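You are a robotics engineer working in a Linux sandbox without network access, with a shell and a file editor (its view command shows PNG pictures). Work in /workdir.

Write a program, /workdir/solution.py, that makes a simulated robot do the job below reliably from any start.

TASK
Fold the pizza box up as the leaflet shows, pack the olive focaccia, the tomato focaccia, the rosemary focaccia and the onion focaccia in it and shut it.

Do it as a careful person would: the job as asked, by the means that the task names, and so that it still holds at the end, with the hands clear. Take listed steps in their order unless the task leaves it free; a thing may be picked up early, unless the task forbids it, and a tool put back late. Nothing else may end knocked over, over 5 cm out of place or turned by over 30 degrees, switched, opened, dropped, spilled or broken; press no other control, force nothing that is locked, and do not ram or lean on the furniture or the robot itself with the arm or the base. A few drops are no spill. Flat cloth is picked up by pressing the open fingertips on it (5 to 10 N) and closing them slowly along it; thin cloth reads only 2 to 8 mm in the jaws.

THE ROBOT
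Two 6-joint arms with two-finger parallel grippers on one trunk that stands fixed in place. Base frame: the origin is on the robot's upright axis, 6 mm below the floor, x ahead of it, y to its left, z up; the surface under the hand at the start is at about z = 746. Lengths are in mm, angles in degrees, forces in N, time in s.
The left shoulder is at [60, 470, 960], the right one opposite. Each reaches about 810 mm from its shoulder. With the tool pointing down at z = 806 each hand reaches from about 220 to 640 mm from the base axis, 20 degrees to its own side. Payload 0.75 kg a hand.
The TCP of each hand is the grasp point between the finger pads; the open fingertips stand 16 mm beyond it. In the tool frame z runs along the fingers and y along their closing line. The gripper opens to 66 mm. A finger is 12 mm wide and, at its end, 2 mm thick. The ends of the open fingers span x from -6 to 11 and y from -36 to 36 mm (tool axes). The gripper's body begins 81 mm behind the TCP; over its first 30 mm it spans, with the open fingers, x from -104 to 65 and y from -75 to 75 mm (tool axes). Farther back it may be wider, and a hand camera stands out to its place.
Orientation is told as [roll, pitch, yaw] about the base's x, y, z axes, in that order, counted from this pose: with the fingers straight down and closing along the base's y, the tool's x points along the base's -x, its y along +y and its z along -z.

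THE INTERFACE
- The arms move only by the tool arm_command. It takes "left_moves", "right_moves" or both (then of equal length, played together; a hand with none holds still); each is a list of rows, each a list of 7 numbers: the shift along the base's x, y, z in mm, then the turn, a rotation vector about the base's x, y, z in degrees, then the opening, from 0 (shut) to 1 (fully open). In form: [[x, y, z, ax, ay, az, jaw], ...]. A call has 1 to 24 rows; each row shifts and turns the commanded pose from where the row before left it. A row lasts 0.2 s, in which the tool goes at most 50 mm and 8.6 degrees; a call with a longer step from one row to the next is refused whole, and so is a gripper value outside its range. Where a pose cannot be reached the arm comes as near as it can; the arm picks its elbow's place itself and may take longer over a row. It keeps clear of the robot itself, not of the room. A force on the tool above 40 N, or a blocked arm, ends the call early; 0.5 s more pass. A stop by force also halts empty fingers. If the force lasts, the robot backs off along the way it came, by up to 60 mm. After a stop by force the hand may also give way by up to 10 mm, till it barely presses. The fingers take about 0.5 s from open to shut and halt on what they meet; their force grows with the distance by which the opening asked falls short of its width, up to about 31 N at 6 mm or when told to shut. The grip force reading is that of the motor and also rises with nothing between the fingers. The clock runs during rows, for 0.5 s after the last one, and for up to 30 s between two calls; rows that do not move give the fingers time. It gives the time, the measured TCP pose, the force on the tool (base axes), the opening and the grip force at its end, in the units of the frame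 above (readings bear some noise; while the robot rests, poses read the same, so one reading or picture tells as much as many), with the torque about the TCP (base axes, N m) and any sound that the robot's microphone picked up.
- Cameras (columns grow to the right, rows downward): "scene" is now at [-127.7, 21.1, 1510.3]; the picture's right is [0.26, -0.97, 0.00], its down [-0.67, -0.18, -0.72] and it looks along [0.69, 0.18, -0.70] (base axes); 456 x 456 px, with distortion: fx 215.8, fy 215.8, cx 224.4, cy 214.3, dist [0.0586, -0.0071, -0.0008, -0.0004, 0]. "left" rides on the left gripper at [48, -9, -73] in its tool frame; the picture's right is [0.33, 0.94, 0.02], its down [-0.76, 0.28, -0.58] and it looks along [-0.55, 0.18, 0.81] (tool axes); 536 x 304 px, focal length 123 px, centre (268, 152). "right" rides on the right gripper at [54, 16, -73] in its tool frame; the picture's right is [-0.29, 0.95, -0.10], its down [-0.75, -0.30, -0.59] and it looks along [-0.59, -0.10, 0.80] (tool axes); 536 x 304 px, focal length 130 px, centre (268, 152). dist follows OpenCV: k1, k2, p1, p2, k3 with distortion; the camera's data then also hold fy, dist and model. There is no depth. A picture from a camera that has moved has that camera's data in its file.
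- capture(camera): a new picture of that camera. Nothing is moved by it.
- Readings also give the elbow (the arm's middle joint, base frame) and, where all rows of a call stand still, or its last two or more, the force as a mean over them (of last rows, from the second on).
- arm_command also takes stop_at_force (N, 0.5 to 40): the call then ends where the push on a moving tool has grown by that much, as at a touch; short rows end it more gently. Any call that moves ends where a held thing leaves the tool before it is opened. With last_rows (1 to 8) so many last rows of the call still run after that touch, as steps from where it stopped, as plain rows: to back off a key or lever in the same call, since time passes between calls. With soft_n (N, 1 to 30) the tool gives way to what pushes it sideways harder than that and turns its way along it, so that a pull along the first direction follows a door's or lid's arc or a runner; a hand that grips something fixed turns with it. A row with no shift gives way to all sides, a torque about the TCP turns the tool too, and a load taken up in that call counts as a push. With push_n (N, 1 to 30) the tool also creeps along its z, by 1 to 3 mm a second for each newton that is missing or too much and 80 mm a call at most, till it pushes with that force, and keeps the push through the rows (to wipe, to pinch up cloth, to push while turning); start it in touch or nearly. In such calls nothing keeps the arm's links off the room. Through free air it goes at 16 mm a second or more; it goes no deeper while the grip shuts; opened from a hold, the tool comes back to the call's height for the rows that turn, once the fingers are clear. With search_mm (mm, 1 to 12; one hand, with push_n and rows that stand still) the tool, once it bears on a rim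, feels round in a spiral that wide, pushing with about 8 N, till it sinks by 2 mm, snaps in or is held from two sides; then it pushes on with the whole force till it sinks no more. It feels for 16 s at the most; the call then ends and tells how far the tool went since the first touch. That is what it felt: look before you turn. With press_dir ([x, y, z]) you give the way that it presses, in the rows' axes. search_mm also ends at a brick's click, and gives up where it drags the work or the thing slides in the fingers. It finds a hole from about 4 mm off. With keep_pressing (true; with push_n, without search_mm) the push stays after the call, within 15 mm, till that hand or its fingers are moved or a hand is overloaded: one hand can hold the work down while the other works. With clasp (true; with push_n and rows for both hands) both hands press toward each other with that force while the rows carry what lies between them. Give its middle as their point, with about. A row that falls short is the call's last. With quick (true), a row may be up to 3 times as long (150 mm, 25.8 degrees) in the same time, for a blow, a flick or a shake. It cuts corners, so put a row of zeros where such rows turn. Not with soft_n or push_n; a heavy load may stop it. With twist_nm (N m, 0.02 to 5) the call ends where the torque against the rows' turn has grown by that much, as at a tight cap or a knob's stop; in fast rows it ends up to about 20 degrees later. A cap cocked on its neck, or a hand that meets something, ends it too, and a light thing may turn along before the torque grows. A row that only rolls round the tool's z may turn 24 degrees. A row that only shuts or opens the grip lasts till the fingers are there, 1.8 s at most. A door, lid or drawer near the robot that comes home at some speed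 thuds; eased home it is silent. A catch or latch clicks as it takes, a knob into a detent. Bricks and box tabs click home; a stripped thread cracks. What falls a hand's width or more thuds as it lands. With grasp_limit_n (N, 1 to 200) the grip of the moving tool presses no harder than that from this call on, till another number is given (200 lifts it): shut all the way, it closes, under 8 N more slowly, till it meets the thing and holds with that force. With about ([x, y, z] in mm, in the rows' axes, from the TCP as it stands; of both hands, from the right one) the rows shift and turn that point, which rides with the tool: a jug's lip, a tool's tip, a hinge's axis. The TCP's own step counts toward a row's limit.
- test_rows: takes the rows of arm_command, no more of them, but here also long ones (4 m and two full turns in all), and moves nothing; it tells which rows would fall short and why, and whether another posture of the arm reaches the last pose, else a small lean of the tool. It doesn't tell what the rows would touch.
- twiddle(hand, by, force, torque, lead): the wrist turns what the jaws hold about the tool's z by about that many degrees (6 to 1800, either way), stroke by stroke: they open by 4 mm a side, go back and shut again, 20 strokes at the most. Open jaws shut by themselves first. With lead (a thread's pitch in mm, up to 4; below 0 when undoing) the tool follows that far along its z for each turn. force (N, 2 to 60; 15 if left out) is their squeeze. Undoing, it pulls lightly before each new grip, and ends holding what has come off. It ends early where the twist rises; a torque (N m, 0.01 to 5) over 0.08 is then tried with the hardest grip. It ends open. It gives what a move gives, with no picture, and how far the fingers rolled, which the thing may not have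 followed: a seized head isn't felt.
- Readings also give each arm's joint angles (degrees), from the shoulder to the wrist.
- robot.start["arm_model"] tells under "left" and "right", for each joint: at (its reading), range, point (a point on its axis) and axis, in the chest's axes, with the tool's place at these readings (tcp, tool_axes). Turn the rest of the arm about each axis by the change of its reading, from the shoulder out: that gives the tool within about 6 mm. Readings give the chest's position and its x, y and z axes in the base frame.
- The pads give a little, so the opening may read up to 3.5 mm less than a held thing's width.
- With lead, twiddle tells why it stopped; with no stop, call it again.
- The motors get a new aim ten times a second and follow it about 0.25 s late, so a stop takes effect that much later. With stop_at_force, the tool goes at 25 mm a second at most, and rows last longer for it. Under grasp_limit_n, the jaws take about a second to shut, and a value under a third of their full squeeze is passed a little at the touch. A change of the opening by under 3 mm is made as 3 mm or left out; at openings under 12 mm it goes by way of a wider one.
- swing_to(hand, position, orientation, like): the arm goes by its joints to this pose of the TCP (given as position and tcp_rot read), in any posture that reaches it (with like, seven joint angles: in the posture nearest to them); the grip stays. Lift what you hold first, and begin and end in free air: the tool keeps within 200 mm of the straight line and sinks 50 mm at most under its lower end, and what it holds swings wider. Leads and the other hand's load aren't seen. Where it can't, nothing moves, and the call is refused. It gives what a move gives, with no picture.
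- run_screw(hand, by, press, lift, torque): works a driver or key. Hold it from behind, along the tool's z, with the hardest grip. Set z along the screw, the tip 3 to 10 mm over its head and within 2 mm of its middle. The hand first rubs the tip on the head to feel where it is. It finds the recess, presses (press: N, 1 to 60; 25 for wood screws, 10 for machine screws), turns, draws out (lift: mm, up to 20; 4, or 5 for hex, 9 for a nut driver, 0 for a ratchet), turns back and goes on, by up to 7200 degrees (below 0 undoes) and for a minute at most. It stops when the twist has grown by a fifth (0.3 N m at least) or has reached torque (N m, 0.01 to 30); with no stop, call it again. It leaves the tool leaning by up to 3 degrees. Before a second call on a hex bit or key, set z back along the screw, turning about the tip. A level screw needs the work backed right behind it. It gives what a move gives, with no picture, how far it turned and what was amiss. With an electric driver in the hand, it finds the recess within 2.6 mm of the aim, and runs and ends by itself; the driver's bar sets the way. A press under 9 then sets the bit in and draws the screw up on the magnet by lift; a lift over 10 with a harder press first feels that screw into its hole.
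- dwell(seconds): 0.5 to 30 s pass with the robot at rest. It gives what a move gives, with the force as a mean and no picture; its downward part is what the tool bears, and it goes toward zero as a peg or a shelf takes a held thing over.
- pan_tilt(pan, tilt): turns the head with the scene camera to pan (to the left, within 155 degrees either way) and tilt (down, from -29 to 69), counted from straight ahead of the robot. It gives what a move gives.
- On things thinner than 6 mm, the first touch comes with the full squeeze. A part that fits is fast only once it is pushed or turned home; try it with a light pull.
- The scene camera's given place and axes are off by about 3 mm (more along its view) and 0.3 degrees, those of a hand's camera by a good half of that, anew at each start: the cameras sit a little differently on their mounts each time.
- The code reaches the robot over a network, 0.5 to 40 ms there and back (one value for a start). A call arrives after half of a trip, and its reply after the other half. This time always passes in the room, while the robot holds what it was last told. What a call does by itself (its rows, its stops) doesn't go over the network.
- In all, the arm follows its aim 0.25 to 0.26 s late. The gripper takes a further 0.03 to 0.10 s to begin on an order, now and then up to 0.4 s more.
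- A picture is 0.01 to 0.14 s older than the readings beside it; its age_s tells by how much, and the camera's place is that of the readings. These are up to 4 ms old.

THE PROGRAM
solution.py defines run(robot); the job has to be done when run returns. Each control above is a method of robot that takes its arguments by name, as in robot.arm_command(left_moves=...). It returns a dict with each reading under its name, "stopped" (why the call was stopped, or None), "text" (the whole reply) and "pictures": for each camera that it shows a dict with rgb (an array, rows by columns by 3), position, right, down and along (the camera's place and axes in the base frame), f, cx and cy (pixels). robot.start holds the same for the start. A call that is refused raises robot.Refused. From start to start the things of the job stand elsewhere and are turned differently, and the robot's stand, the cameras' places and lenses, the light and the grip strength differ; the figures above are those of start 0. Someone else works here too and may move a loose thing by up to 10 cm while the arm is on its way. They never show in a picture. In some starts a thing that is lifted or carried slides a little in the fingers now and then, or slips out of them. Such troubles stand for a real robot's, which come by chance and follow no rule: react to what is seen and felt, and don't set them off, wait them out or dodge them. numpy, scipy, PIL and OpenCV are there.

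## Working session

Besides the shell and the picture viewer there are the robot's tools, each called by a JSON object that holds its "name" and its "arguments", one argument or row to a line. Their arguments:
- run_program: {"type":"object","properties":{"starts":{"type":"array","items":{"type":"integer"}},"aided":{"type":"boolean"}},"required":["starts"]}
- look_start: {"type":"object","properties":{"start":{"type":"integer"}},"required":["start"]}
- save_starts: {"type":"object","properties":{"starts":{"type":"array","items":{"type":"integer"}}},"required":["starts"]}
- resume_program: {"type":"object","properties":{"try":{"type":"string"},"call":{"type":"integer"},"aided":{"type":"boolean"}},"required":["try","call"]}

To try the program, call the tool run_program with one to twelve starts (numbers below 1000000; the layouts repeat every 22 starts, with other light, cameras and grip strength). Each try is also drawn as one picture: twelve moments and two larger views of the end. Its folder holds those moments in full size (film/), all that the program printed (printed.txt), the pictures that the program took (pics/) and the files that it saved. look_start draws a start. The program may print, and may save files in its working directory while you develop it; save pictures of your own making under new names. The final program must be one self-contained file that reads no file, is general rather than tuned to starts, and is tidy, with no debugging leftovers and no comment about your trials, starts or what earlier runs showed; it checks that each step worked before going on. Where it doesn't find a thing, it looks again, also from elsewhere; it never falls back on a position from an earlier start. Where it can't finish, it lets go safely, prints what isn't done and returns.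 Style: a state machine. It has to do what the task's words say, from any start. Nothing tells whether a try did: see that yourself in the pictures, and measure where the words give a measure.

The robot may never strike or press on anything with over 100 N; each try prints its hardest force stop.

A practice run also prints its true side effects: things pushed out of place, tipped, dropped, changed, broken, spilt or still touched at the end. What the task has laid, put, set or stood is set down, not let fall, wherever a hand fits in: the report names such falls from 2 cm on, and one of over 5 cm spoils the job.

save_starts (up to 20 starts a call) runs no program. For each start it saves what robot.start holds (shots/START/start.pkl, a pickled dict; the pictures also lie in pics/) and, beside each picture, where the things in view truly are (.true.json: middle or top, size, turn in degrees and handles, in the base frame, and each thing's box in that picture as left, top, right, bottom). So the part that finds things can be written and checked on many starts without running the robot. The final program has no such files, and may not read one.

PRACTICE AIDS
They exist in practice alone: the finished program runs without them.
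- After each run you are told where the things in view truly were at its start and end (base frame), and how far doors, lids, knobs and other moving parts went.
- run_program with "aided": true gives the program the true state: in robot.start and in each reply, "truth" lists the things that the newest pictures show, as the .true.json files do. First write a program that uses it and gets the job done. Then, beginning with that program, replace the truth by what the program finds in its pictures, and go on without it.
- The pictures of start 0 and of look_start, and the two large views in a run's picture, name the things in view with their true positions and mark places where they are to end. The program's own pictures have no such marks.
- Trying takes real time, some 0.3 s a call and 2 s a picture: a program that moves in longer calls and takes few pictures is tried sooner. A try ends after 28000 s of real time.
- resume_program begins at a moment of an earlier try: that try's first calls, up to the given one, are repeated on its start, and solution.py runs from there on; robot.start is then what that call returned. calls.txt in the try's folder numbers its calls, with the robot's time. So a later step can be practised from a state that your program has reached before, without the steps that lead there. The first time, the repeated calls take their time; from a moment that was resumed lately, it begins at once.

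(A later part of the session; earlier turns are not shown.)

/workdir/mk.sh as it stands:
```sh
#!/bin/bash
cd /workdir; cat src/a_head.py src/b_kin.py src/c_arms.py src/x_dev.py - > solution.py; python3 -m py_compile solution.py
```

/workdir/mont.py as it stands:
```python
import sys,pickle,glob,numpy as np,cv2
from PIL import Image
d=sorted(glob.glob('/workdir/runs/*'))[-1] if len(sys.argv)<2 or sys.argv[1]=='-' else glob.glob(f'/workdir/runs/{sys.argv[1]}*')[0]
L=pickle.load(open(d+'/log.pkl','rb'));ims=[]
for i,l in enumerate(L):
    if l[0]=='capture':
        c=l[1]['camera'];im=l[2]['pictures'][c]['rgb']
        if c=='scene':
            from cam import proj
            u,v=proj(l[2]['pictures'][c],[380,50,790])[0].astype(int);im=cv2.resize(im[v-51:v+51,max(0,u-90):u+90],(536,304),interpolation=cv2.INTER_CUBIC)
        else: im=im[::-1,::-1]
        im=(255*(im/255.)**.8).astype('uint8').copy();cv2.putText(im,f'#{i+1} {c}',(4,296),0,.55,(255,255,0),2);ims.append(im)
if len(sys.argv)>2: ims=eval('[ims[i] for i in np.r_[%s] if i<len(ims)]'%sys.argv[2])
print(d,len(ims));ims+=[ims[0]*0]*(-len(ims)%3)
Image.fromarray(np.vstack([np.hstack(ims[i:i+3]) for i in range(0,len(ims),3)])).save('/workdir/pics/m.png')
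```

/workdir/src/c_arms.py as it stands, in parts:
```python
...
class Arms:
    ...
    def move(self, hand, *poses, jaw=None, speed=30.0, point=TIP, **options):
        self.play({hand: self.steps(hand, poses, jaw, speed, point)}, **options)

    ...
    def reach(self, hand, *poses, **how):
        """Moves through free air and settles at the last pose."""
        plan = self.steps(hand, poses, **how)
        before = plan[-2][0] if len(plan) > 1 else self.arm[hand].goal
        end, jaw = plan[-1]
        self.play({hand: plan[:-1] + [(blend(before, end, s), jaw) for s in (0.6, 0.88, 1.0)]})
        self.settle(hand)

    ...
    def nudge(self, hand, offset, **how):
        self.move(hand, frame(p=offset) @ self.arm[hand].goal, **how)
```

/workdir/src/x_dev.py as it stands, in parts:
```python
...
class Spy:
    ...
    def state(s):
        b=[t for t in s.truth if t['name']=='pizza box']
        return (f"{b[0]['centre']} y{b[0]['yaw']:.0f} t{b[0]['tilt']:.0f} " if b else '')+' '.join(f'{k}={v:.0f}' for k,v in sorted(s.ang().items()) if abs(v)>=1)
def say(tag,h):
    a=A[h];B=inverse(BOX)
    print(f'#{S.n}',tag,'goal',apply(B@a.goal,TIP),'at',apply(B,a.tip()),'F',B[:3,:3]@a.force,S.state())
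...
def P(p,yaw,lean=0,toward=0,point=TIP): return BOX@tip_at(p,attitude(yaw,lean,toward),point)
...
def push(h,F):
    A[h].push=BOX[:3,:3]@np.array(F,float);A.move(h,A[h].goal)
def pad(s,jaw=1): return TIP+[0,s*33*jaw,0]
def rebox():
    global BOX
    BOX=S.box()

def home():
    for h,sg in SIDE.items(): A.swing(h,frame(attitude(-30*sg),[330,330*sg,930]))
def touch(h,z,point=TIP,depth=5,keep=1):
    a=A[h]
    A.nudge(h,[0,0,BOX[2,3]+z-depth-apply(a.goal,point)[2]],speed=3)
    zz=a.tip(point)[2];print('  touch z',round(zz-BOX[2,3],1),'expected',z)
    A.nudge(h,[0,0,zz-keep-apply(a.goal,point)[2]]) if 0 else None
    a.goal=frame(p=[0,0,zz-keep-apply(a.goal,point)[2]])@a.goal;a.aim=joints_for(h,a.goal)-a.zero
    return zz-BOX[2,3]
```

{"name": "run_program", "arguments": {
  "starts": [20],
  "aided": true
}}

```text
start 20: the program ran to its end; ended at 91 s after 49 calls; force stops 0; side effects: focaccia box is still touched; picture: runs/011_start20/film.png
truly, at the start (base frame, mm): pizza box middle [388.0, 48.0, 737.0], turned -1.0 degrees; olive focaccia middle [294.0, -323.0, 758.0], turned -96.0 degrees; pizza box inside top [388.0, 49.0, 738.0], turned -1.0 degrees; tomato focaccia middle [346.0, -236.0, 758.0], turned -102.0 degrees; rosemary focaccia middle [368.0, -342.0, 758.0], turned 90.0 degrees; onion focaccia middle [452.0, -270.0, 758.0], turned -172.0 degrees; pizza box front wall middle [386.0, -58.0, 737.0], turned to -0.0 degrees (shut 90.0, open 0.0); pizza box wall top middle [385.0, -86.0, 737.0], turned to -0.0 degrees (shut 90.0, open 0.0); pizza box left side middle [262.0, 50.0, 737.0], turned to 0.0 degrees (shut 90.0, open 0.0); pizza box left front ear middle [260.0, -57.0, 737.0], turned to -0.0 degrees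 (shut 90.0, open 0.0); pizza box inner wall middle [385.0, -112.0, 737.0], turned to -0.0 degrees (shut 90.0, open 0.0); pizza box back wall middle [390.0, 153.0, 737.0], turned to -0.0 degrees (shut 90.0, open 0.0); pizza box right side middle [513.0, 45.0, 737.0], turned to 0.0 degrees (shut 90.0, open 0.0); pizza box right front ear middle [511.0, -62.0, 737.0], turned to -0.0 degrees (shut 90.0, open 0.0); serving board middle [365.0, -292.0, 742.0], turned -119.0 degrees; pizza box left back ear middle [264.0, 155.0, 737.0], turned to 0.0 degrees (shut 90.0, open 0.0)
truly, at the end (base frame, mm): pizza box middle [427.0, 43.0, 737.0], turned 2.0 degrees; olive focaccia middle [294.0, -323.0, 758.0], turned -96.0 degrees; pizza box inside top [427.0, 45.0, 738.0], turned 2.0 degrees; tomato focaccia middle [346.0, -236.0, 758.0], turned -102.0 degrees; pizza box back wall middle [423.0, 149.0, 737.0], turned to 0.0 degrees (shut 90.0, open 0.0); pizza box left side middle [301.0, 39.0, 737.0], turned to 0.6 degrees (shut 90.0, open 0.0); pizza box left front ear middle [305.0, -69.0, 737.0], turned to 0.0 degrees (shut 90.0, open 0.0); pizza box right back ear middle [548.0, 153.0, 737.0], turned to 0.0 degrees (shut 90.0, open 0.0); pizza box right side middle [552.0, 48.0, 737.0], turned to 0.0 degrees (shut 90.0, open 0.0); pizza box front wall middle [431.0, -62.0, 737.0], turned to -0.0 degrees (shut 90.0, open 0.0); pizza box left back ear middle [297.0, 144.0, 737.0], turned to 0.0 degrees (shut 90.0, open 0.0); pizza box wall top middle [432.0, -90.0, 737.0], turned to -0.0 degrees (shut 90.0, open 0.0); pizza box lid middle [419.0, 249.0, 737.0], turned to -0.0 degrees (shut 90.0, open 0.0); pizza box inner wall middle [433.0, -117.0, 737.0], turned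 to 0.0 degrees (shut 90.0, open 0.0); pizza box right lid wing middle [534.0, 257.0, 737.0], turned to 0.0 degrees (shut 90.0, open 0.0); pizza box right front ear middle [556.0, -59.0, 737.0], turned to -0.0 degrees (shut 90.0, open 0.0)
truly, parts that move: pizza box front wall turns from 90 (shut) to 0 (open) degrees: -0 at the start, -0 to -0 on the way, -0 at the end; pizza box wall top turns from 90 (shut) to 0 (open) degrees: -0 at the start, -0 to -0 on the way, -0 at the end; pizza box left side turns from 90 (shut) to 0 (open) degrees: 0 at the start, 0 to 3.6 on the way, 0.6 at the end; pizza box left front ear turns from 90 (shut) to 0 (open) degrees: -0 at the start, -0 to -0 on the way, 0 at the end; pizza box inner wall turns from 90 (shut) to 0 (open) degrees: -0 at the start, -0 to -0 on the way, 0 at the end; pizza box back wall turns from 90 (shut) to 0 (open) degrees: -0 at the start, -0 to -0 on the way, 0 at the end; pizza box right side turns from 90 (shut) to 0 (open) degrees: 0 at the start, 0 to 0 on the way, 0 at the end; pizza box right front ear turns from 90 (shut) to 0 (open) degrees: -0 at the start, -0 to -0 on the way, -0 at the end
  touch z 3.2 expected 1.5
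#11 hold goal [25.2 53.4  2.9] at [25.1 53.6  2.8] F [ 0.3 -2.   9.5] [420.0, 42.0, 737.0] y-1 t0 
  touch z 2.2 expected 0
#17 pushed goal [-115.7  -20.     8. ] at [-115.3  -20.9   10. ] F [-4.4 -4.3  0.8] [419.0, 43.0, 737.0] y-1 t0 
#19 up goal [-115.7  -20.    10. ] at [-115.2  -21.     9.8] F [-1.5  2.3 -2.2] [419.0, 43.0, 737.0] y-1 t0 
#20 up goal [-115.7  -20.    13. ] at [-104.   -25.7   13.6] F [-0.6 -0.1 -1.3] [419.0, 43.0, 737.0] y-1 t0 
#21 up goal [-115.7  -20.    17. ] at [-102.9  -25.6   17.6] F [ 0.1 -0.4 -1.5] [419.0, 43.0, 737.0] y-1 t0 
  touch z 1.9 expected 0
#27 pushed goal [-115.7  -20.     7.8] at [-113.9  -20.     8.7] F [-6.5 -0.7  4.8] [421.0, 43.0, 737.0] y-1 t0 
#29 up goal [-115.7  -20.     9.8] at [-110.4  -22.6    8.7] F [-3.7 -0.4 -1.5] [423.0, 43.0, 737.0] y1 t0 LS=1
#30 up goal [-115.7  -20.    12.8] at [-107.   -26.1    8.7] F [-4.7 -0.2 -2.4] [426.0, 43.0, 737.0] y2 t0 LS=1
#31 up goal [-115.7  -20.    16.8] at [-106.3  -27.2   10.5] F [-3.2 -0.9 -3. ] [427.0, 43.0, 737.0] y2 t0 LS=4
#33 fold goal [-97.2 -20.   21.9] at [-96.3 -22.5  19.5] F [-1.4 -4.1 -1.2] [427.0, 43.0, 737.0] y2 t0 LS=1
[427.0, 43.0, 737.0] y2 t0 
#35 fold goal [-90.5 -20.   29.8] at [-89.4 -21.   29.3] F [-0.1 -0.1 -1.2] [427.0, 43.0, 737.0] y2 t0 
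[427.0, 43.0, 737.0] y2 t0 
#37 fold goal [-81.5 -20.   35.1] at [-79.6 -21.6  34.8] F [-2.5 -4.4  0.5] [427.0, 43.0, 737.0] y2 t0 
[427.0, 43.0, 737.0] y2 t0 
#39 fold goal [-71.2 -20.   36.9] at [-69.8 -20.   37.2] F [-2.1 -4.1  1.1] [427.0, 43.0, 737.0] y2 t0 
[427.0, 43.0, 737.0] y2 t0 
#41 fold goal [-61.  -20.   35.1] at [-60.3 -21.   35.8] F [-3.  -5.1  0.7] [427.0, 43.0, 737.0] y2 t0 
[427.0, 43.0, 737.0] y2 t0 
#43 fold goal [-51.9 -20.   29.8] at [-51.  -21.5  30.9] F [-3.9 -5.   0.6] [427.0, 43.0, 737.0] y2 t0 
[427.0, 43.0, 737.0] y2 t0 
[427.0, 43.0, 737.0] y2 t0 
[427.0, 43.0, 737.0] y2 t0 
[427.0, 43.0, 737.0] y2 t0
```

```bash
cd /workdir && ./mk.sh <<'E'
def trial():
    home()
    A.reach('left',P([0,50,60],-70,30,-70),P([0,50,10],-70,30,-70),jaw=0)
    touch('left',1.5)
    push('left',[0,0,-18]);say('hold','left');rebox()
    for lean,F in ((30,3),(45,3),(58,3),(58,6)):
        rebox();o=(0,lean,90,pad(-1));A['right'].push*=0
        A.reach('right',P([0,-192,60],*o),P([0,-192,8],*o))
        z=touch('right',0,pad(-1),3)
        A.move('right',P([0,-182,z-2.],*o),speed=2)
        push('right',[0,F,-1]);say('pushed','right');S.capture(camera='right')
        A.move('right',P([0,-179,z-2.],*o),speed=2);say('more','right')
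        for dz in (3,8):
            A.move('right',P([0,-179,z+dz],*o),speed=1);say('up','right')
        S.capture(camera='right')
        A['right'].push*=0;A.nudge('right',[0,-20,0]);print(S.state())
E
```

```text
(no output)
```

{"name": "run_program", "arguments": {
  "starts": [20],
  "aided": true
}}

```text
start 20: the program ran to its end; ended at 58 s after 54 calls; force stops 0; side effects: tomato focaccia broken; focaccia box is still touched; focaccia board is still touched; picture: runs/012_start20/film.png
truly, at the start (base frame, mm): pizza box middle [388.0, 48.0, 737.0], turned -1.0 degrees; olive focaccia middle [294.0, -323.0, 758.0], turned -96.0 degrees; pizza box inside top [388.0, 49.0, 738.0], turned -1.0 degrees; tomato focaccia middle [346.0, -236.0, 758.0], turned -102.0 degrees; rosemary focaccia middle [368.0, -342.0, 758.0], turned 90.0 degrees; onion focaccia middle [452.0, -270.0, 758.0], turned -172.0 degrees; pizza box front wall middle [386.0, -58.0, 737.0], turned to -0.0 degrees (shut 90.0, open 0.0); pizza box wall top middle [385.0, -86.0, 737.0], turned to -0.0 degrees (shut 90.0, open 0.0); pizza box left side middle [262.0, 50.0, 737.0], turned to 0.0 degrees (shut 90.0, open 0.0); pizza box left front ear middle [260.0, -57.0, 737.0], turned to -0.0 degrees (shut 90.0, open 0.0); pizza box inner wall middle [385.0, -112.0, 737.0], turned to -0.0 degrees (shut 90.0, open 0.0); pizza box back wall middle [390.0, 153.0, 737.0], turned to -0.0 degrees (shut 90.0, open 0.0); pizza box right side middle [513.0, 45.0, 737.0], turned to 0.0 degrees (shut 90.0, open 0.0); pizza box right front ear middle [511.0, -62.0, 737.0], turned to -0.0 degrees (shut 90.0, open 0.0); serving board middle [365.0, -292.0, 742.0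], turned -119.0 degrees; pizza box left back ear middle [264.0, 155.0, 737.0], turned to 0.0 degrees (shut 90.0, open 0.0)
truly, at the end (base frame, mm): pizza box middle [388.0, 47.0, 737.0], turned -1.0 degrees; olive focaccia middle [297.0, -322.0, 758.0], turned -99.0 degrees; pizza box inside top [388.0, 48.0, 738.0], turned -1.0 degrees; tomato focaccia middle [339.0, -260.0, 758.0], turned -102.0 degrees; rosemary focaccia middle [369.0, -345.0, 758.0], turned 87.0 degrees; onion focaccia middle [456.0, -277.0, 758.0], turned -175.0 degrees; pizza box back wall middle [390.0, 153.0, 737.0], turned to 0.0 degrees (shut 90.0, open 0.0); pizza box inner wall middle [385.0, -113.0, 739.0], turned to 1.2 degrees (shut 90.0, open 0.0); pizza box wall top middle [386.0, -86.0, 737.0], turned to 1.1 degrees (shut 90.0, open 0.0); pizza box front wall middle [386.0, -59.0, 737.0], turned to 0.6 degrees (shut 90.0, open 0.0); pizza box left back ear middle [265.0, 154.0, 737.0], turned to 0.0 degrees (shut 90.0, open 0.0); pizza box left side middle [263.0, 49.0, 737.0], turned to 0.0 degrees (shut 90.0, open 0.0); pizza box right back ear middle [516.0, 150.0, 737.0], turned to 0.0 degrees (shut 90.0, open 0.0); pizza box right side middle [514.0, 44.0, 737.0], turned to 0.0 degrees (shut 90.0, open 0.0); serving board middle [369.0, -295.0, 742.0], turned -122.0 degrees; pizza box lid middle [392.0, 253.0, 737.0], turned to -0.0 degrees (shut 90.0, open 0.0)
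truly, parts that move: pizza box front wall turns from 90 (shut) to 0 (open) degrees: -0 at the start, -0 to 6.3 on the way, 0.6 at the end; pizza box wall top turns from 90 (shut) to 0 (open) degrees: -0 at the start, -0 to 2.8 on the way, 1.1 at the end; pizza box left side turns from 90 (shut) to 0 (open) degrees: 0 at the start, 0 to 0 on the way, 0 at the end; pizza box left front ear turns from 90 (shut) to 0 (open) degrees: -0 at the start, -0 to -0 on the way, 0 at the end; pizza box inner wall turns from 90 (shut) to 0 (open) degrees: -0 at the start, -0 to 2.3 on the way, 1.2 at the end; pizza box back wall turns from 90 (shut) to 0 (open) degrees: -0 at the start, -0 to -0 on the way, 0 at the end; pizza box right side turns from 90 (shut) to 0 (open) degrees: 0 at the start, 0 to 0 on the way, 0 at the end; pizza box right front ear turns from 90 (shut) to 0 (open) degrees: -0 at the start, -0 to -0 on the way, 0 at the end
  touch z 3.5 expected 1.5
#7 hold goal [-0.  50.   2.5] at [ 0.9 48.1  3. ] F [ 1.7 -3.4 14.2] [389.0, 46.0, 737.0] y-1 t0 
  touch z 1.1 expected 0
#13 pushed goal [   0.  -153.4   15.6] at [   3.9 -159.4   18. ] F [-1.9 -9.2 11.7] [389.0, 46.0, 737.0] y-1 t0 
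#15 more goal [  -0.  -150.4   15.6] at [   3.6 -153.6   17.9] F [-2.8 -8.5 10.3] [389.0, 46.0, 737.0] y-1 t0 
#16 up goal [  -0.  -150.4   20.6] at [   0.8 -152.7   19. ] F [ 1.6 -3.9 -2.7] [389.0, 46.0, 737.0] y-1 t0 
#17 up goal [  -0.  -150.4   25.6] at [   0.8 -152.8   24.6] F [ 3.7 -2.9 -2.1] [389.0, 47.0, 737.0] y-1 t0 F=3 T=1
[389.0, 47.0, 737.0] y-1 t0 T=1
  touch z 1.5 expected 0
#25 pushed goal [   0.  -158.7   22.9] at [   5.  -159.8   25.4] F [-1.5 -9.7 10.3] [389.0, 47.0, 737.0] y-1 t0 T=1
#27 more goal [   0.  -155.7   22.9] at [   2.9 -155.6   25.3] F [-1.  -6.2  6.6] [389.0, 47.0, 737.0] y-1 t0 F=2 T=1
#28 up goal [   0.  -155.7   27.9] at [  -4.5 -149.3   29. ] F [ 2.6  0.5 -3.2] [389.0, 47.0, 737.0] y-1 t0 F=5 I=2 T=2
#29 up goal [   0.  -155.7   32.9] at [  -7.6 -150.1   31.8] F [ 3.6  0.9 -3.7] [389.0, 47.0, 737.0] y-1 t0 F=6 I=2 T=3
[389.0, 47.0, 737.0] y-1 t0 I=1 T=1
  touch z 12.4 expected 0
#37 pushed goal [   0.  -164.5   38.4] at [   5.5 -166.9   38.1] F [ 1.7 -3.  13.5] [388.0, 47.0, 737.0] y-1 t0 I=1 T=1
#39 more goal [   0.  -161.5   38.4] at [   4.7 -164.6   37. ] F [ 1.7 -3.3 12.9] [388.0, 47.0, 737.0] y-1 t0 I=1 T=1
#40 up goal [   0.  -161.5   43.4] at [  -6.9 -160.3   37.2] F [2.9 1.1 2.5] [388.0, 47.0, 737.0] y-1 t0 I=1 T=1
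#41 up goal [   0.  -161.5   48.4] at [  -9.9 -160.8   37.9] F [ 2.5  1.6 -1.2] [388.0, 47.0, 737.0] y-1 t0 I=1 T=1
[388.0, 47.0, 737.0] y-1 t0 I=1 T=1
  touch z 8.8 expected 0
#48 pushed goal [   0.  -164.5   34.8] at [   1.8 -159.2   37.4] F [ 1.5 -4.6 14.7] [388.0, 47.0, 737.0] y-1 t0 I=1 T=1
#50 more goal [   0.  -161.5   34.8] at [   1.9 -158.5   37.3] F [-1.9 -9.1 16.9] [388.0, 47.0, 737.0] y-1 t0 I=1 T=1
#51 up goal [   0.  -161.5   39.8] at [  -6.7 -153.8   36.9] F [4.9 0.7 2.8] [388.0, 47.0, 737.0] y-1 t0 I=1 T=1
#52 up goal [   0.  -161.5   44.8] at [ -12.7 -153.5   36.9] F [ 2.   0.3 -0.7] [388.0, 47.0, 737.0] y-1 t0 I=1 T=1
[388.0, 47.0, 737.0] y-1 t0 I=1 T=1
```

```bash
cd /workdir && python3 mont.py; head -8 $(ls -d runs/* | tail -1)/printed.txt
```

```text
/workdir/runs/012_start20 8
  touch z 3.5 expected 1.5
#7 hold goal [-0.  50.   2.5] at [ 0.9 48.1  3. ] F [ 1.7 -3.4 14.2] [389.0, 46.0, 737.0] y-1 t0 
  touch z 1.1 expected 0
#13 pushed goal [   0.  -153.4   15.6] at [   3.9 -159.4   18. ] F [-1.9 -9.2 11.7] [389.0, 46.0, 737.0] y-1 t0 
#15 more goal [  -0.  -150.4   15.6] at [   3.6 -153.6   17.9] F [-2.8 -8.5 10.3] [389.0, 46.0, 737.0] y-1 t0 
#16 up goal [  -0.  -150.4   20.6] at [   0.8 -152.7   19. ] F [ 1.6 -3.9 -2.7] [389.0, 46.0, 737.0] y-1 t0 
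#17 up goal [  -0.  -150.4   25.6] at [   0.8 -152.8   24.6] F [ 3.7 -2.9 -2.1] [389.0, 47.0, 737.0] y-1 t0 F=3 T=1
[389.0, 47.0, 737.0] y-1 t0 T=1
```

View /workdir/pics/m.png

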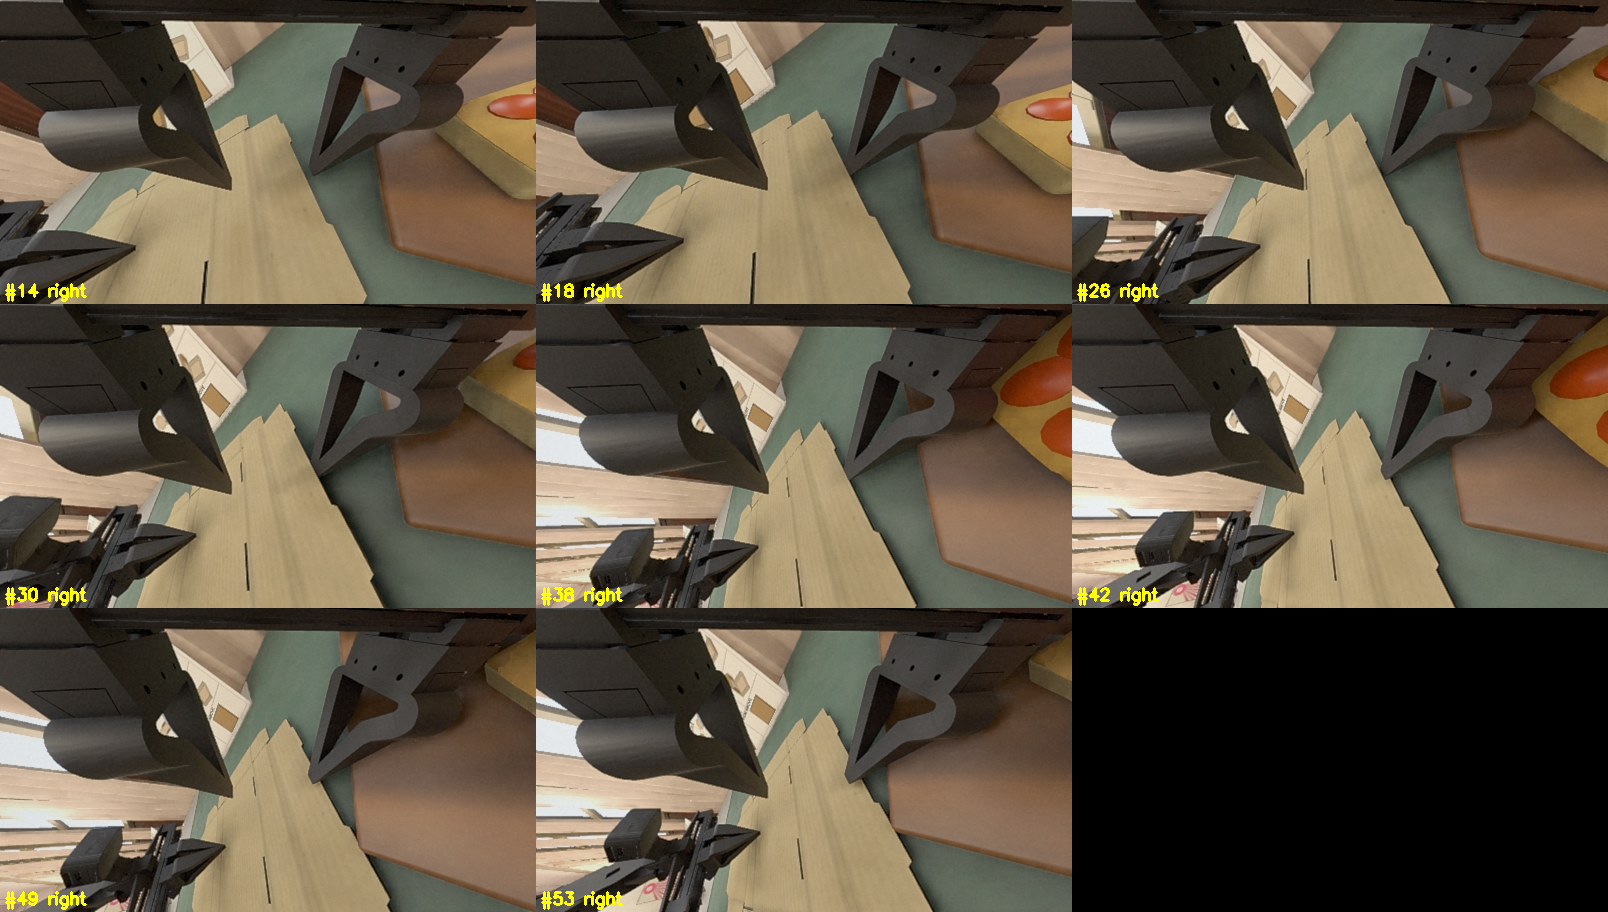

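```bash
cd /workdir && ls && cat src/a_head.py src/b_kin.py src/c_arms.py src/x_dev.py mk.sh mont.py
```

```text
__pycache__
cal0.py
cam.py
fit0.py
geo_truth.py
kin0.py
lib0.py
mk.sh
mont.py
pics
runs
shots
solution.py
src
start0
summ.py
summ2.py
trk.py
trk2.py
trk3.py
true_poses.pkl
"""Folds a pizza box from its flat blank, packs four focaccias in it and shuts it."""
import itertools

import cv2
import numpy as np
from scipy.ndimage import map_coordinates
from scipy.optimize import least_squares
from scipy.spatial.transform import Rotation


class Trouble(Exception):
    """A step could not be carried out."""


# ---------------------------------------------------------------- geometry

EX, EY, EZ = np.eye(3)


def sind(a):
    return np.sin(np.radians(a))


def cosd(a):
    return np.cos(np.radians(a))


def atan2d(y, x):
    return np.degrees(np.arctan2(y, x))


def wrap(a, period=360.0):
    return (a + period / 2) % period - period / 2


def unit(v):
    v = np.asarray(v, float)
    return v / (np.linalg.norm(v, axis=-1, keepdims=True) + 1e-12)


def rx(a):
    c, s = cosd(a), sind(a)
    return np.array([[1, 0, 0], [0, c, -s], [0, s, c]])


def ry(a):
    c, s = cosd(a), sind(a)
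    return np.array([[c, 0, s], [0, 1, 0], [-s, 0, c]])


def rz(a):
    c, s = cosd(a), sind(a)
    return np.array([[c, -s, 0], [s, c, 0], [0, 0, 1]])


def turn(vector):
    """Rotation matrix of a rotation vector in degrees."""
    return cv2.Rodrigues(np.radians(np.asarray(vector, float)))[0]


def turn_vector(R):
    return Rotation.from_matrix(R).as_rotvec(degrees=True)


def frame(R=np.eye(3), p=(0, 0, 0)):
    T = np.eye(4)
    T[:3, :3], T[:3, 3] = R, p
    return T


def inverse(T):
    return frame(T[:3, :3].T, -T[:3, :3].T @ T[:3, 3])


def apply(T, points):
    return np.asarray(points, float) @ T[:3, :3].T + T[:3, 3]


def about(R, point):
    """The rigid motion that turns by R about a point."""
    return frame(R, np.asarray(point, float) - R @ point)


def blend(A, B, s, point=(0, 0, 0)):
    """The pose a share s of the way from A to B; the given tool point goes straight."""
    R = turn(s * turn_vector(B[:3, :3] @ A[:3, :3].T)) @ A[:3, :3]
    return frame(R, (1 - s) * apply(A, point) + s * apply(B, point) - R @ point)


# ---------------------------------------------------------------- arm kinematics

SIDE = {"left": 1, "right": -1}
DOWN = np.diag([-1.0, 1.0, -1.0])
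FLANGE = np.array([[0, 0, 1.0], [0, 1, 0], [-1, 0, 0]])
UPPER_ARM, FOREARM, HAND = np.array([59.55, 0, 300.0]), 300.0, 199.8
JOINT_RANGE = np.array([[-175, 175], [-104, 70], [2, 178], [-175, 175], [0, 126], [-175, 175]])
OPENING = 66.0
TIP = np.array([0.5, 0, 17.0])


def shoulder(hand):
    return np.array([60.0, 470.0 * SIDE[hand], 959.9])


def forward(hand, q):
    """TCP pose at the six joint angles q."""
    s = -SIDE[hand]
    upper = rz(s * q[0]) @ ry(q[1])
    fore = upper @ ry(q[2] - 90)
    tool = fore @ rx(s * q[3]) @ ry(q[4]) @ rx(s * q[5])
    return frame(tool @ FLANGE, shoulder(hand) + upper @ UPPER_ARM + FOREARM * fore[:, 0] + HAND * tool[:, 0])


def joints_for(hand, T):
    """Elbow-up joint angles for a TCP pose, or None beyond the arm's length."""
    s = -SIDE[hand]
    w = T[:3, 3] - HAND * T[:3, 2] - shoulder(hand)
    a, b, d = np.linalg.norm(UPPER_ARM), FOREARM, np.linalg.norm(w)
    if d >= a + b:
        return None
    crank, azimuth = atan2d(UPPER_ARM[0], UPPER_ARM[2]), atan2d(w[1], w[0])
    lift = 90 - crank - atan2d(w[2], np.hypot(w[0], w[1])) - np.degrees(np.arccos((a * a + d * d - b * b) / (2 * a * d)))
    bend = 180 + crank - np.degrees(np.arccos((a * a + b * b - d * d) / (2 * a * b)))
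    M = (rz(azimuth) @ ry(lift + bend - 90)).T @ T[:3, :3] @ FLANGE.T
    return np.array([s * azimuth, lift, bend, s * atan2d(M[1, 0], -M[2, 0]),
                     np.degrees(np.arccos(np.clip(M[0, 0], -1, 1))), s * atan2d(M[0, 1], M[0, 2])])


def joint_margin(hand, T):
    """Degrees left to the nearest joint end; negative where the pose is out of reach."""
    q = joints_for(hand, T)
    return -90.0 if q is None else float(np.minimum(q - JOINT_RANGE[:, 0], JOINT_RANGE[:, 1] - q).min())


def attitude(yaw, lean=0.0, toward=0.0):
    """Tool turned by yaw about the upright, its tips then swung by lean toward an azimuth."""
    return rz(toward) @ ry(-lean) @ rz(yaw - toward) @ DOWN


def tip_at(place, R, point=TIP):
    """TCP pose that puts a tool point at a place."""
    return frame(R, np.asarray(place, float) - R @ point)


# ---------------------------------------------------------------- moving the arms

JOINT_FRICTION = np.array([0.34, 0.72, 0.52, 0.15, 0.15, 0.3])
JOINT_STIFFNESS = np.array([0.9, 4.6, 4.0, 1.4, 1.4, 0.3])


class Arm:
    """What is known of one arm: readings, their errors and the pose last commanded."""

    def __init__(self, hand, reply):
        self.hand = hand
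        self.zero = np.zeros(6)
        self.shift = np.zeros(3)
        self.jaw = 1.0
        self.push = np.zeros(3)
        self.read(reply)
        self.anchor()

    def read(self, reply):
        h = self.hand
        R = Rotation.from_euler("xyz", reply[h + "_tcp_rot"], degrees=True).as_matrix() @ DOWN
        self.reading = frame(R, reply[h + "_position"])
        self.q = np.delete(reply[h + "_joint angles"], 2)
        exact = joints_for(h, self.reading)
        if exact is not None and np.abs(exact - self.q).max() < 2:
            self.q = exact
        self.force = np.array(reply.get(h + "_mean force", reply[h + "_force"]), float)
        self.width = reply[h + "_grip_width"]

    def anchor(self):
        """Takes the present reading as the commanded pose."""
        self.command = self.reading
        self.aim = self.ordered = self.q_before = self.q.copy()
        self.sense = np.zeros(6)
        self.bias = np.zeros(6)
        self.goal = self.pose

    @property
    def pose(self):
        """Best estimate of where the tool truly is."""
        return frame(p=self.shift) @ forward(self.hand, self.q + self.zero)

    def tip(self, point=TIP):
        return apply(self.pose, point)

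    def levers(self, q):
        """How the fingertips move with each joint, in metres a radian."""
        here = apply(forward(self.hand, q), TIP)
        return np.array([apply(forward(self.hand, q + d), TIP) - here for d in 0.0573 * np.eye(6)])

    def strain(self, q):
        """How far each soft joint must be led to bear the arm and exert self.push."""
        level = sind(q[1] + q[2])
        sag = np.array([0, -0.9 * sind(q[1] + 11) - 0.6 * level, -0.55 * level, 0, 0, 0])
        return sag + (self.levers(q) @ self.push / JOINT_STIFFNESS if self.push.any() else 0.0)

    def row_to(self, goal, jaw):
        """The row that takes the tool to a true pose, leading each joint by its friction."""
        q = joints_for(self.hand, frame(p=-self.shift) @ goal)
        if q is None:
            raise Trouble(f"the {self.hand} hand cannot reach its goal")
        q = q - self.zero
        self.sense = np.clip(self.sense + (q - self.aim) / 0.12, -1, 1)
        self.ordered = q + self.bias + JOINT_FRICTION * self.sense + self.strain(q)
        command = forward(self.hand, self.ordered)
        shift = command[:3, 3] - self.command[:3, 3]
        spin = turn_vector(command[:3, :3] @ self.command[:3, :3].T)
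        share = min(1.0, 49 / (np.linalg.norm(shift) + 1e-9), 8.5 / (np.linalg.norm(spin) + 1e-9))
        self.command = frame(turn(share * spin) @ self.command[:3, :3], self.command[:3, 3] + share * shift)
        self.aim, self.goal, self.jaw = q, goal, jaw
        return [float(v) for v in (*(share * shift), *(share * spin), jaw)]

    def learn(self):
        """In free air, splits each joint's lag behind its command into friction and sag."""
        lag = self.ordered - self.q - self.strain(self.q)
        sliding = self.sense * (self.q - self.q_before) > 0.12
        held = np.clip(self.bias, lag - JOINT_FRICTION, lag + JOINT_FRICTION)
        self.bias += 0.6 * (np.where(sliding, lag - JOINT_FRICTION * np.sign(self.sense), held) - self.bias)
        self.sense = np.clip((lag - self.bias) / JOINT_FRICTION, -1, 1)
        self.aim = self.q.copy()


class Arms:
    """Moves both arms along paths of true poses."""

    def __init__(self, robot):
        self.robot = robot
        self.arm = {h: Arm(h, robot.start) for h in SIDE}
        self.sounds = []

    def __getitem__(self, hand):
        return self.arm[hand]

    def take(self, reply):
        for arm in self.arm.values():
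            arm.read(reply)
        self.sounds += [str(v) for k, v in reply.items() if "sound" in k or "heard" in k]
        return reply

    def steps(self, hand, poses, jaw=None, speed=30.0, point=TIP):
        """Cuts a path into (pose, jaw) steps of one row each; speed is in mm a row."""
        arm = self.arm[hand]
        last, last_jaw, out = arm.goal, arm.jaw, []
        for pose in poses:
            pose, want = pose if isinstance(pose, tuple) else (pose, last_jaw if jaw is None else jaw)
            far = np.linalg.norm(pose[:3, 3] - last[:3, 3]) / speed
            spin = np.linalg.norm(turn_vector(pose[:3, :3] @ last[:3, :3].T)) / min(6.5, 1.5 + speed / 2)
            n = max(1, int(np.ceil(max(far, spin, 3 * abs(want - last_jaw)))))
            out += [(blend(last, pose, k / n, point), last_jaw + (want - last_jaw) * k / n) for k in range(1, n + 1)]
            last, last_jaw = pose, want
        return out

    def play(self, plans, **options):
        """Plays the steps of one or both hands together."""
        count = max(len(p) for p in plans.values())
        plans = {h: p + p[-1:] * (count - len(p)) for h, p in plans.items()}
        for h, plan in plans.items():
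            self.arm[h].q_before = self.arm[h].q
            if min(joint_margin(h, pose) for pose, _ in plan) < -20:
                raise Trouble(f"a path of the {h} hand is out of reach")
        for i in range(0, count, 24):
            rows = {h + "_moves": [self.arm[h].row_to(*s) for s in p[i:i + 24]] for h, p in plans.items()}
            reply = self.take(self.robot.arm_command(**rows, **options))
            short = [f"{k}: {v}" for k, v in reply.items() if "out of reach" in k]
            if short or reply["stopped"]:
                for h in plans:
                    self.arm[h].anchor()
                raise Trouble(reply["stopped"] or short[0])

    def move(self, hand, *poses, jaw=None, speed=30.0, point=TIP, **options):
        self.play({hand: self.steps(hand, poses, jaw, speed, point)}, **options)

    def settle(self, hand, within=1.5, tries=2):
        """In free air, corrects the command until the tool rests at its goal."""
        arm = self.arm[hand]
        for _ in range(tries):
            if np.linalg.norm(arm.tip() - apply(arm.goal, TIP)) < within:
                break
            arm.learn()
            self.move(hand, arm.goal)

    def reach(self, hand, *poses, **how):
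        """Moves through free air and settles at the last pose."""
        plan = self.steps(hand, poses, **how)
        before = plan[-2][0] if len(plan) > 1 else self.arm[hand].goal
        end, jaw = plan[-1]
        self.play({hand: plan[:-1] + [(blend(before, end, s), jaw) for s in (0.6, 0.88, 1.0)]})
        self.settle(hand)

    def swing(self, hand, pose):
        """Goes to a pose given outright, after which the commanded pose is known exactly."""
        angles = Rotation.from_matrix(pose[:3, :3] @ DOWN).as_euler("xyz", degrees=True)
        q = joints_for(hand, pose)
        self.take(self.robot.swing_to(hand=hand, position=pose[:3, 3].tolist(), orientation=angles.tolist(),
                                      like=np.insert(q, 2, 0).tolist()))
        arm = self.arm[hand]
        arm.anchor()
        arm.command, arm.ordered = pose, q

    def nudge(self, hand, offset, **how):
        self.move(hand, frame(p=offset) @ self.arm[hand].goal, **how)


import pickle
np.set_printoptions(precision=1,suppress=True,linewidth=200)
SH={'front wall':'F','wall top':'T','inner wall':'I','left front ear':'lfe','right front ear':'rfe','left side':'LS','right side':'RS','back wall':'B','left back ear':'lbe','right back ear':'rbe','lid':'lid','left lid wing':'lw','right lid wing':'rw','lid flap':'flap'}
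PIV={'F':(0,-81.5),'LS':(-101.5,0),'RS':(101.5,0),'B':(0,81.5)}
class Spy:
    def __init__(s,r): s.r=r;s.start=r.start;s.Refused=r.Refused;s.last=r.start;s.truth=r.start.get('truth');s.log=[];s.n=0
    def __getattr__(s,n):
        def f(**kw):
            o=getattr(s.r,n)(**kw);s.n+=1
            if 'left_position' in o: s.last=o
            if 'truth' in o: s.truth=o['truth']
            for k,v in o.items():
                if not any(w in k for w in('left_','right_','chest','head','allow','truth','pictures','text','taken')) and k not in('t','stopped'): print('   !!',s.n,k,v)
            s.log.append((n,kw,o,s.last));return o
        return f
    def box(s):
        T={t['name']:t for t in s.truth};b=T['pizza box'];A=[(0,0)];B=[b['centre'][:2]]
        for n,t in T.items():
            k=SH.get(n[10:])
            if k in PIV: A.append(PIV[k]);B.append(t['pivot'][:2])
        A=np.array(A);B=np.array(B);a=A-A.mean(0);c=B-B.mean(0)
        y=atan2d((a[:,0]*c[:,1]-a[:,1]*c[:,0]).sum(),(a*c).sum()) if len(A)>2 else b['yaw']
        return frame(rz(y),[*(B.mean(0)-rz(y)[:2,:2]@A.mean(0)),b['centre'][2]-.3])
    def ang(s): return {SH[t['name'][10:]]:t['now'] for t in s.truth if 'now' in t}
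    def state(s):
        b=[t for t in s.truth if t['name']=='pizza box']
        return (f"{b[0]['centre']} y{b[0]['yaw']:.0f} t{b[0]['tilt']:.0f} " if b else '')+' '.join(f'{k}={v:.0f}' for k,v in sorted(s.ang().items()) if abs(v)>=1)
def say(tag,h):
    a=A[h];B=inverse(BOX)
    print(f'#{S.n}',tag,'goal',apply(B@a.goal,TIP),'at',apply(B,a.tip()),'F',B[:3,:3]@a.force,S.state())
def run(robot):
    global S,A,BOX
    S=Spy(robot);A=Arms(S)
    A['left'].zero=np.array([0.52,0.64,-0.39,-2.88,1.02,0.08]);A['right'].zero=np.array([0.21,-0.8,0.96,0.22,-1.66,-4.16])
    for h in SIDE: A[h].anchor();A[h].jaw=min(1,A[h].width/66)
    try: BOX=S.box()
    except Exception: S.capture(camera='scene');BOX=S.box()
    try: trial()
    finally: pickle.dump(S.log,open('log.pkl','wb'))
def P(p,yaw,lean=0,toward=0,point=TIP): return BOX@tip_at(p,attitude(yaw,lean,toward),point)
def press(h,F=3,step=2,n=15):
    a=A[h];z0=(a.tip()-apply(a.goal,TIP))[2]
    for i in range(n):
        A.nudge(h,[0,0,-step],speed=2)
        if (a.tip()-apply(a.goal,TIP))[2]-z0>F: break
    return a.tip()[2]-BOX[2,3]

def push(h,F):
    A[h].push=BOX[:3,:3]@np.array(F,float);A.move(h,A[h].goal)
def pad(s,jaw=1): return TIP+[0,s*33*jaw,0]
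def rebox():
    global BOX
    BOX=S.box()

def home():
    for h,sg in SIDE.items(): A.swing(h,frame(attitude(-30*sg),[330,330*sg,930]))
def touch(h,z,point=TIP,depth=5,keep=1):
    a=A[h]
    A.nudge(h,[0,0,BOX[2,3]+z-depth-apply(a.goal,point)[2]],speed=3)
    zz=a.tip(point)[2];print('  touch z',round(zz-BOX[2,3],1),'expected',z)
    A.nudge(h,[0,0,zz-keep-apply(a.goal,point)[2]]) if 0 else None
    a.goal=frame(p=[0,0,zz-keep-apply(a.goal,point)[2]])@a.goal;a.aim=joints_for(h,a.goal)-a.zero
    return zz-BOX[2,3]
#!/bin/bash
cd /workdir; cat src/a_head.py src/b_kin.py src/c_arms.py src/x_dev.py - > solution.py; python3 -m py_compile solution.py
import sys,pickle,glob,numpy as np,cv2
from PIL import Image
d=sorted(glob.glob('/workdir/runs/*'))[-1] if len(sys.argv)<2 or sys.argv[1]=='-' else glob.glob(f'/workdir/runs/{sys.argv[1]}*')[0]
L=pickle.load(open(d+'/log.pkl','rb'));ims=[]
for i,l in enumerate(L):
    if l[0]=='capture':
        c=l[1]['camera'];im=l[2]['pictures'][c]['rgb']
        if c=='scene':
            from cam import proj
            u,v=proj(l[2]['pictures'][c],[380,50,790])[0].astype(int);im=cv2.resize(im[v-51:v+51,max(0,u-90):u+90],(536,304),interpolation=cv2.INTER_CUBIC)
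        else: im=im[::-1,::-1]
        im=(255*(im/255.)**.8).astype('uint8').copy();cv2.putText(im,f'#{i+1} {c}',(4,296),0,.55,(255,255,0),2);ims.append(im)
if len(sys.argv)>2: ims=eval('[ims[i] for i in np.r_[%s] if i<len(ims)]'%sys.argv[2])
print(d,len(ims));ims+=[ims[0]*0]*(-len(ims)%3)
Image.fromarray(np.vstack([np.hstack(ims[i:i+3]) for i in range(0,len(ims),3)])).save('/workdir/pics/m.png')
```

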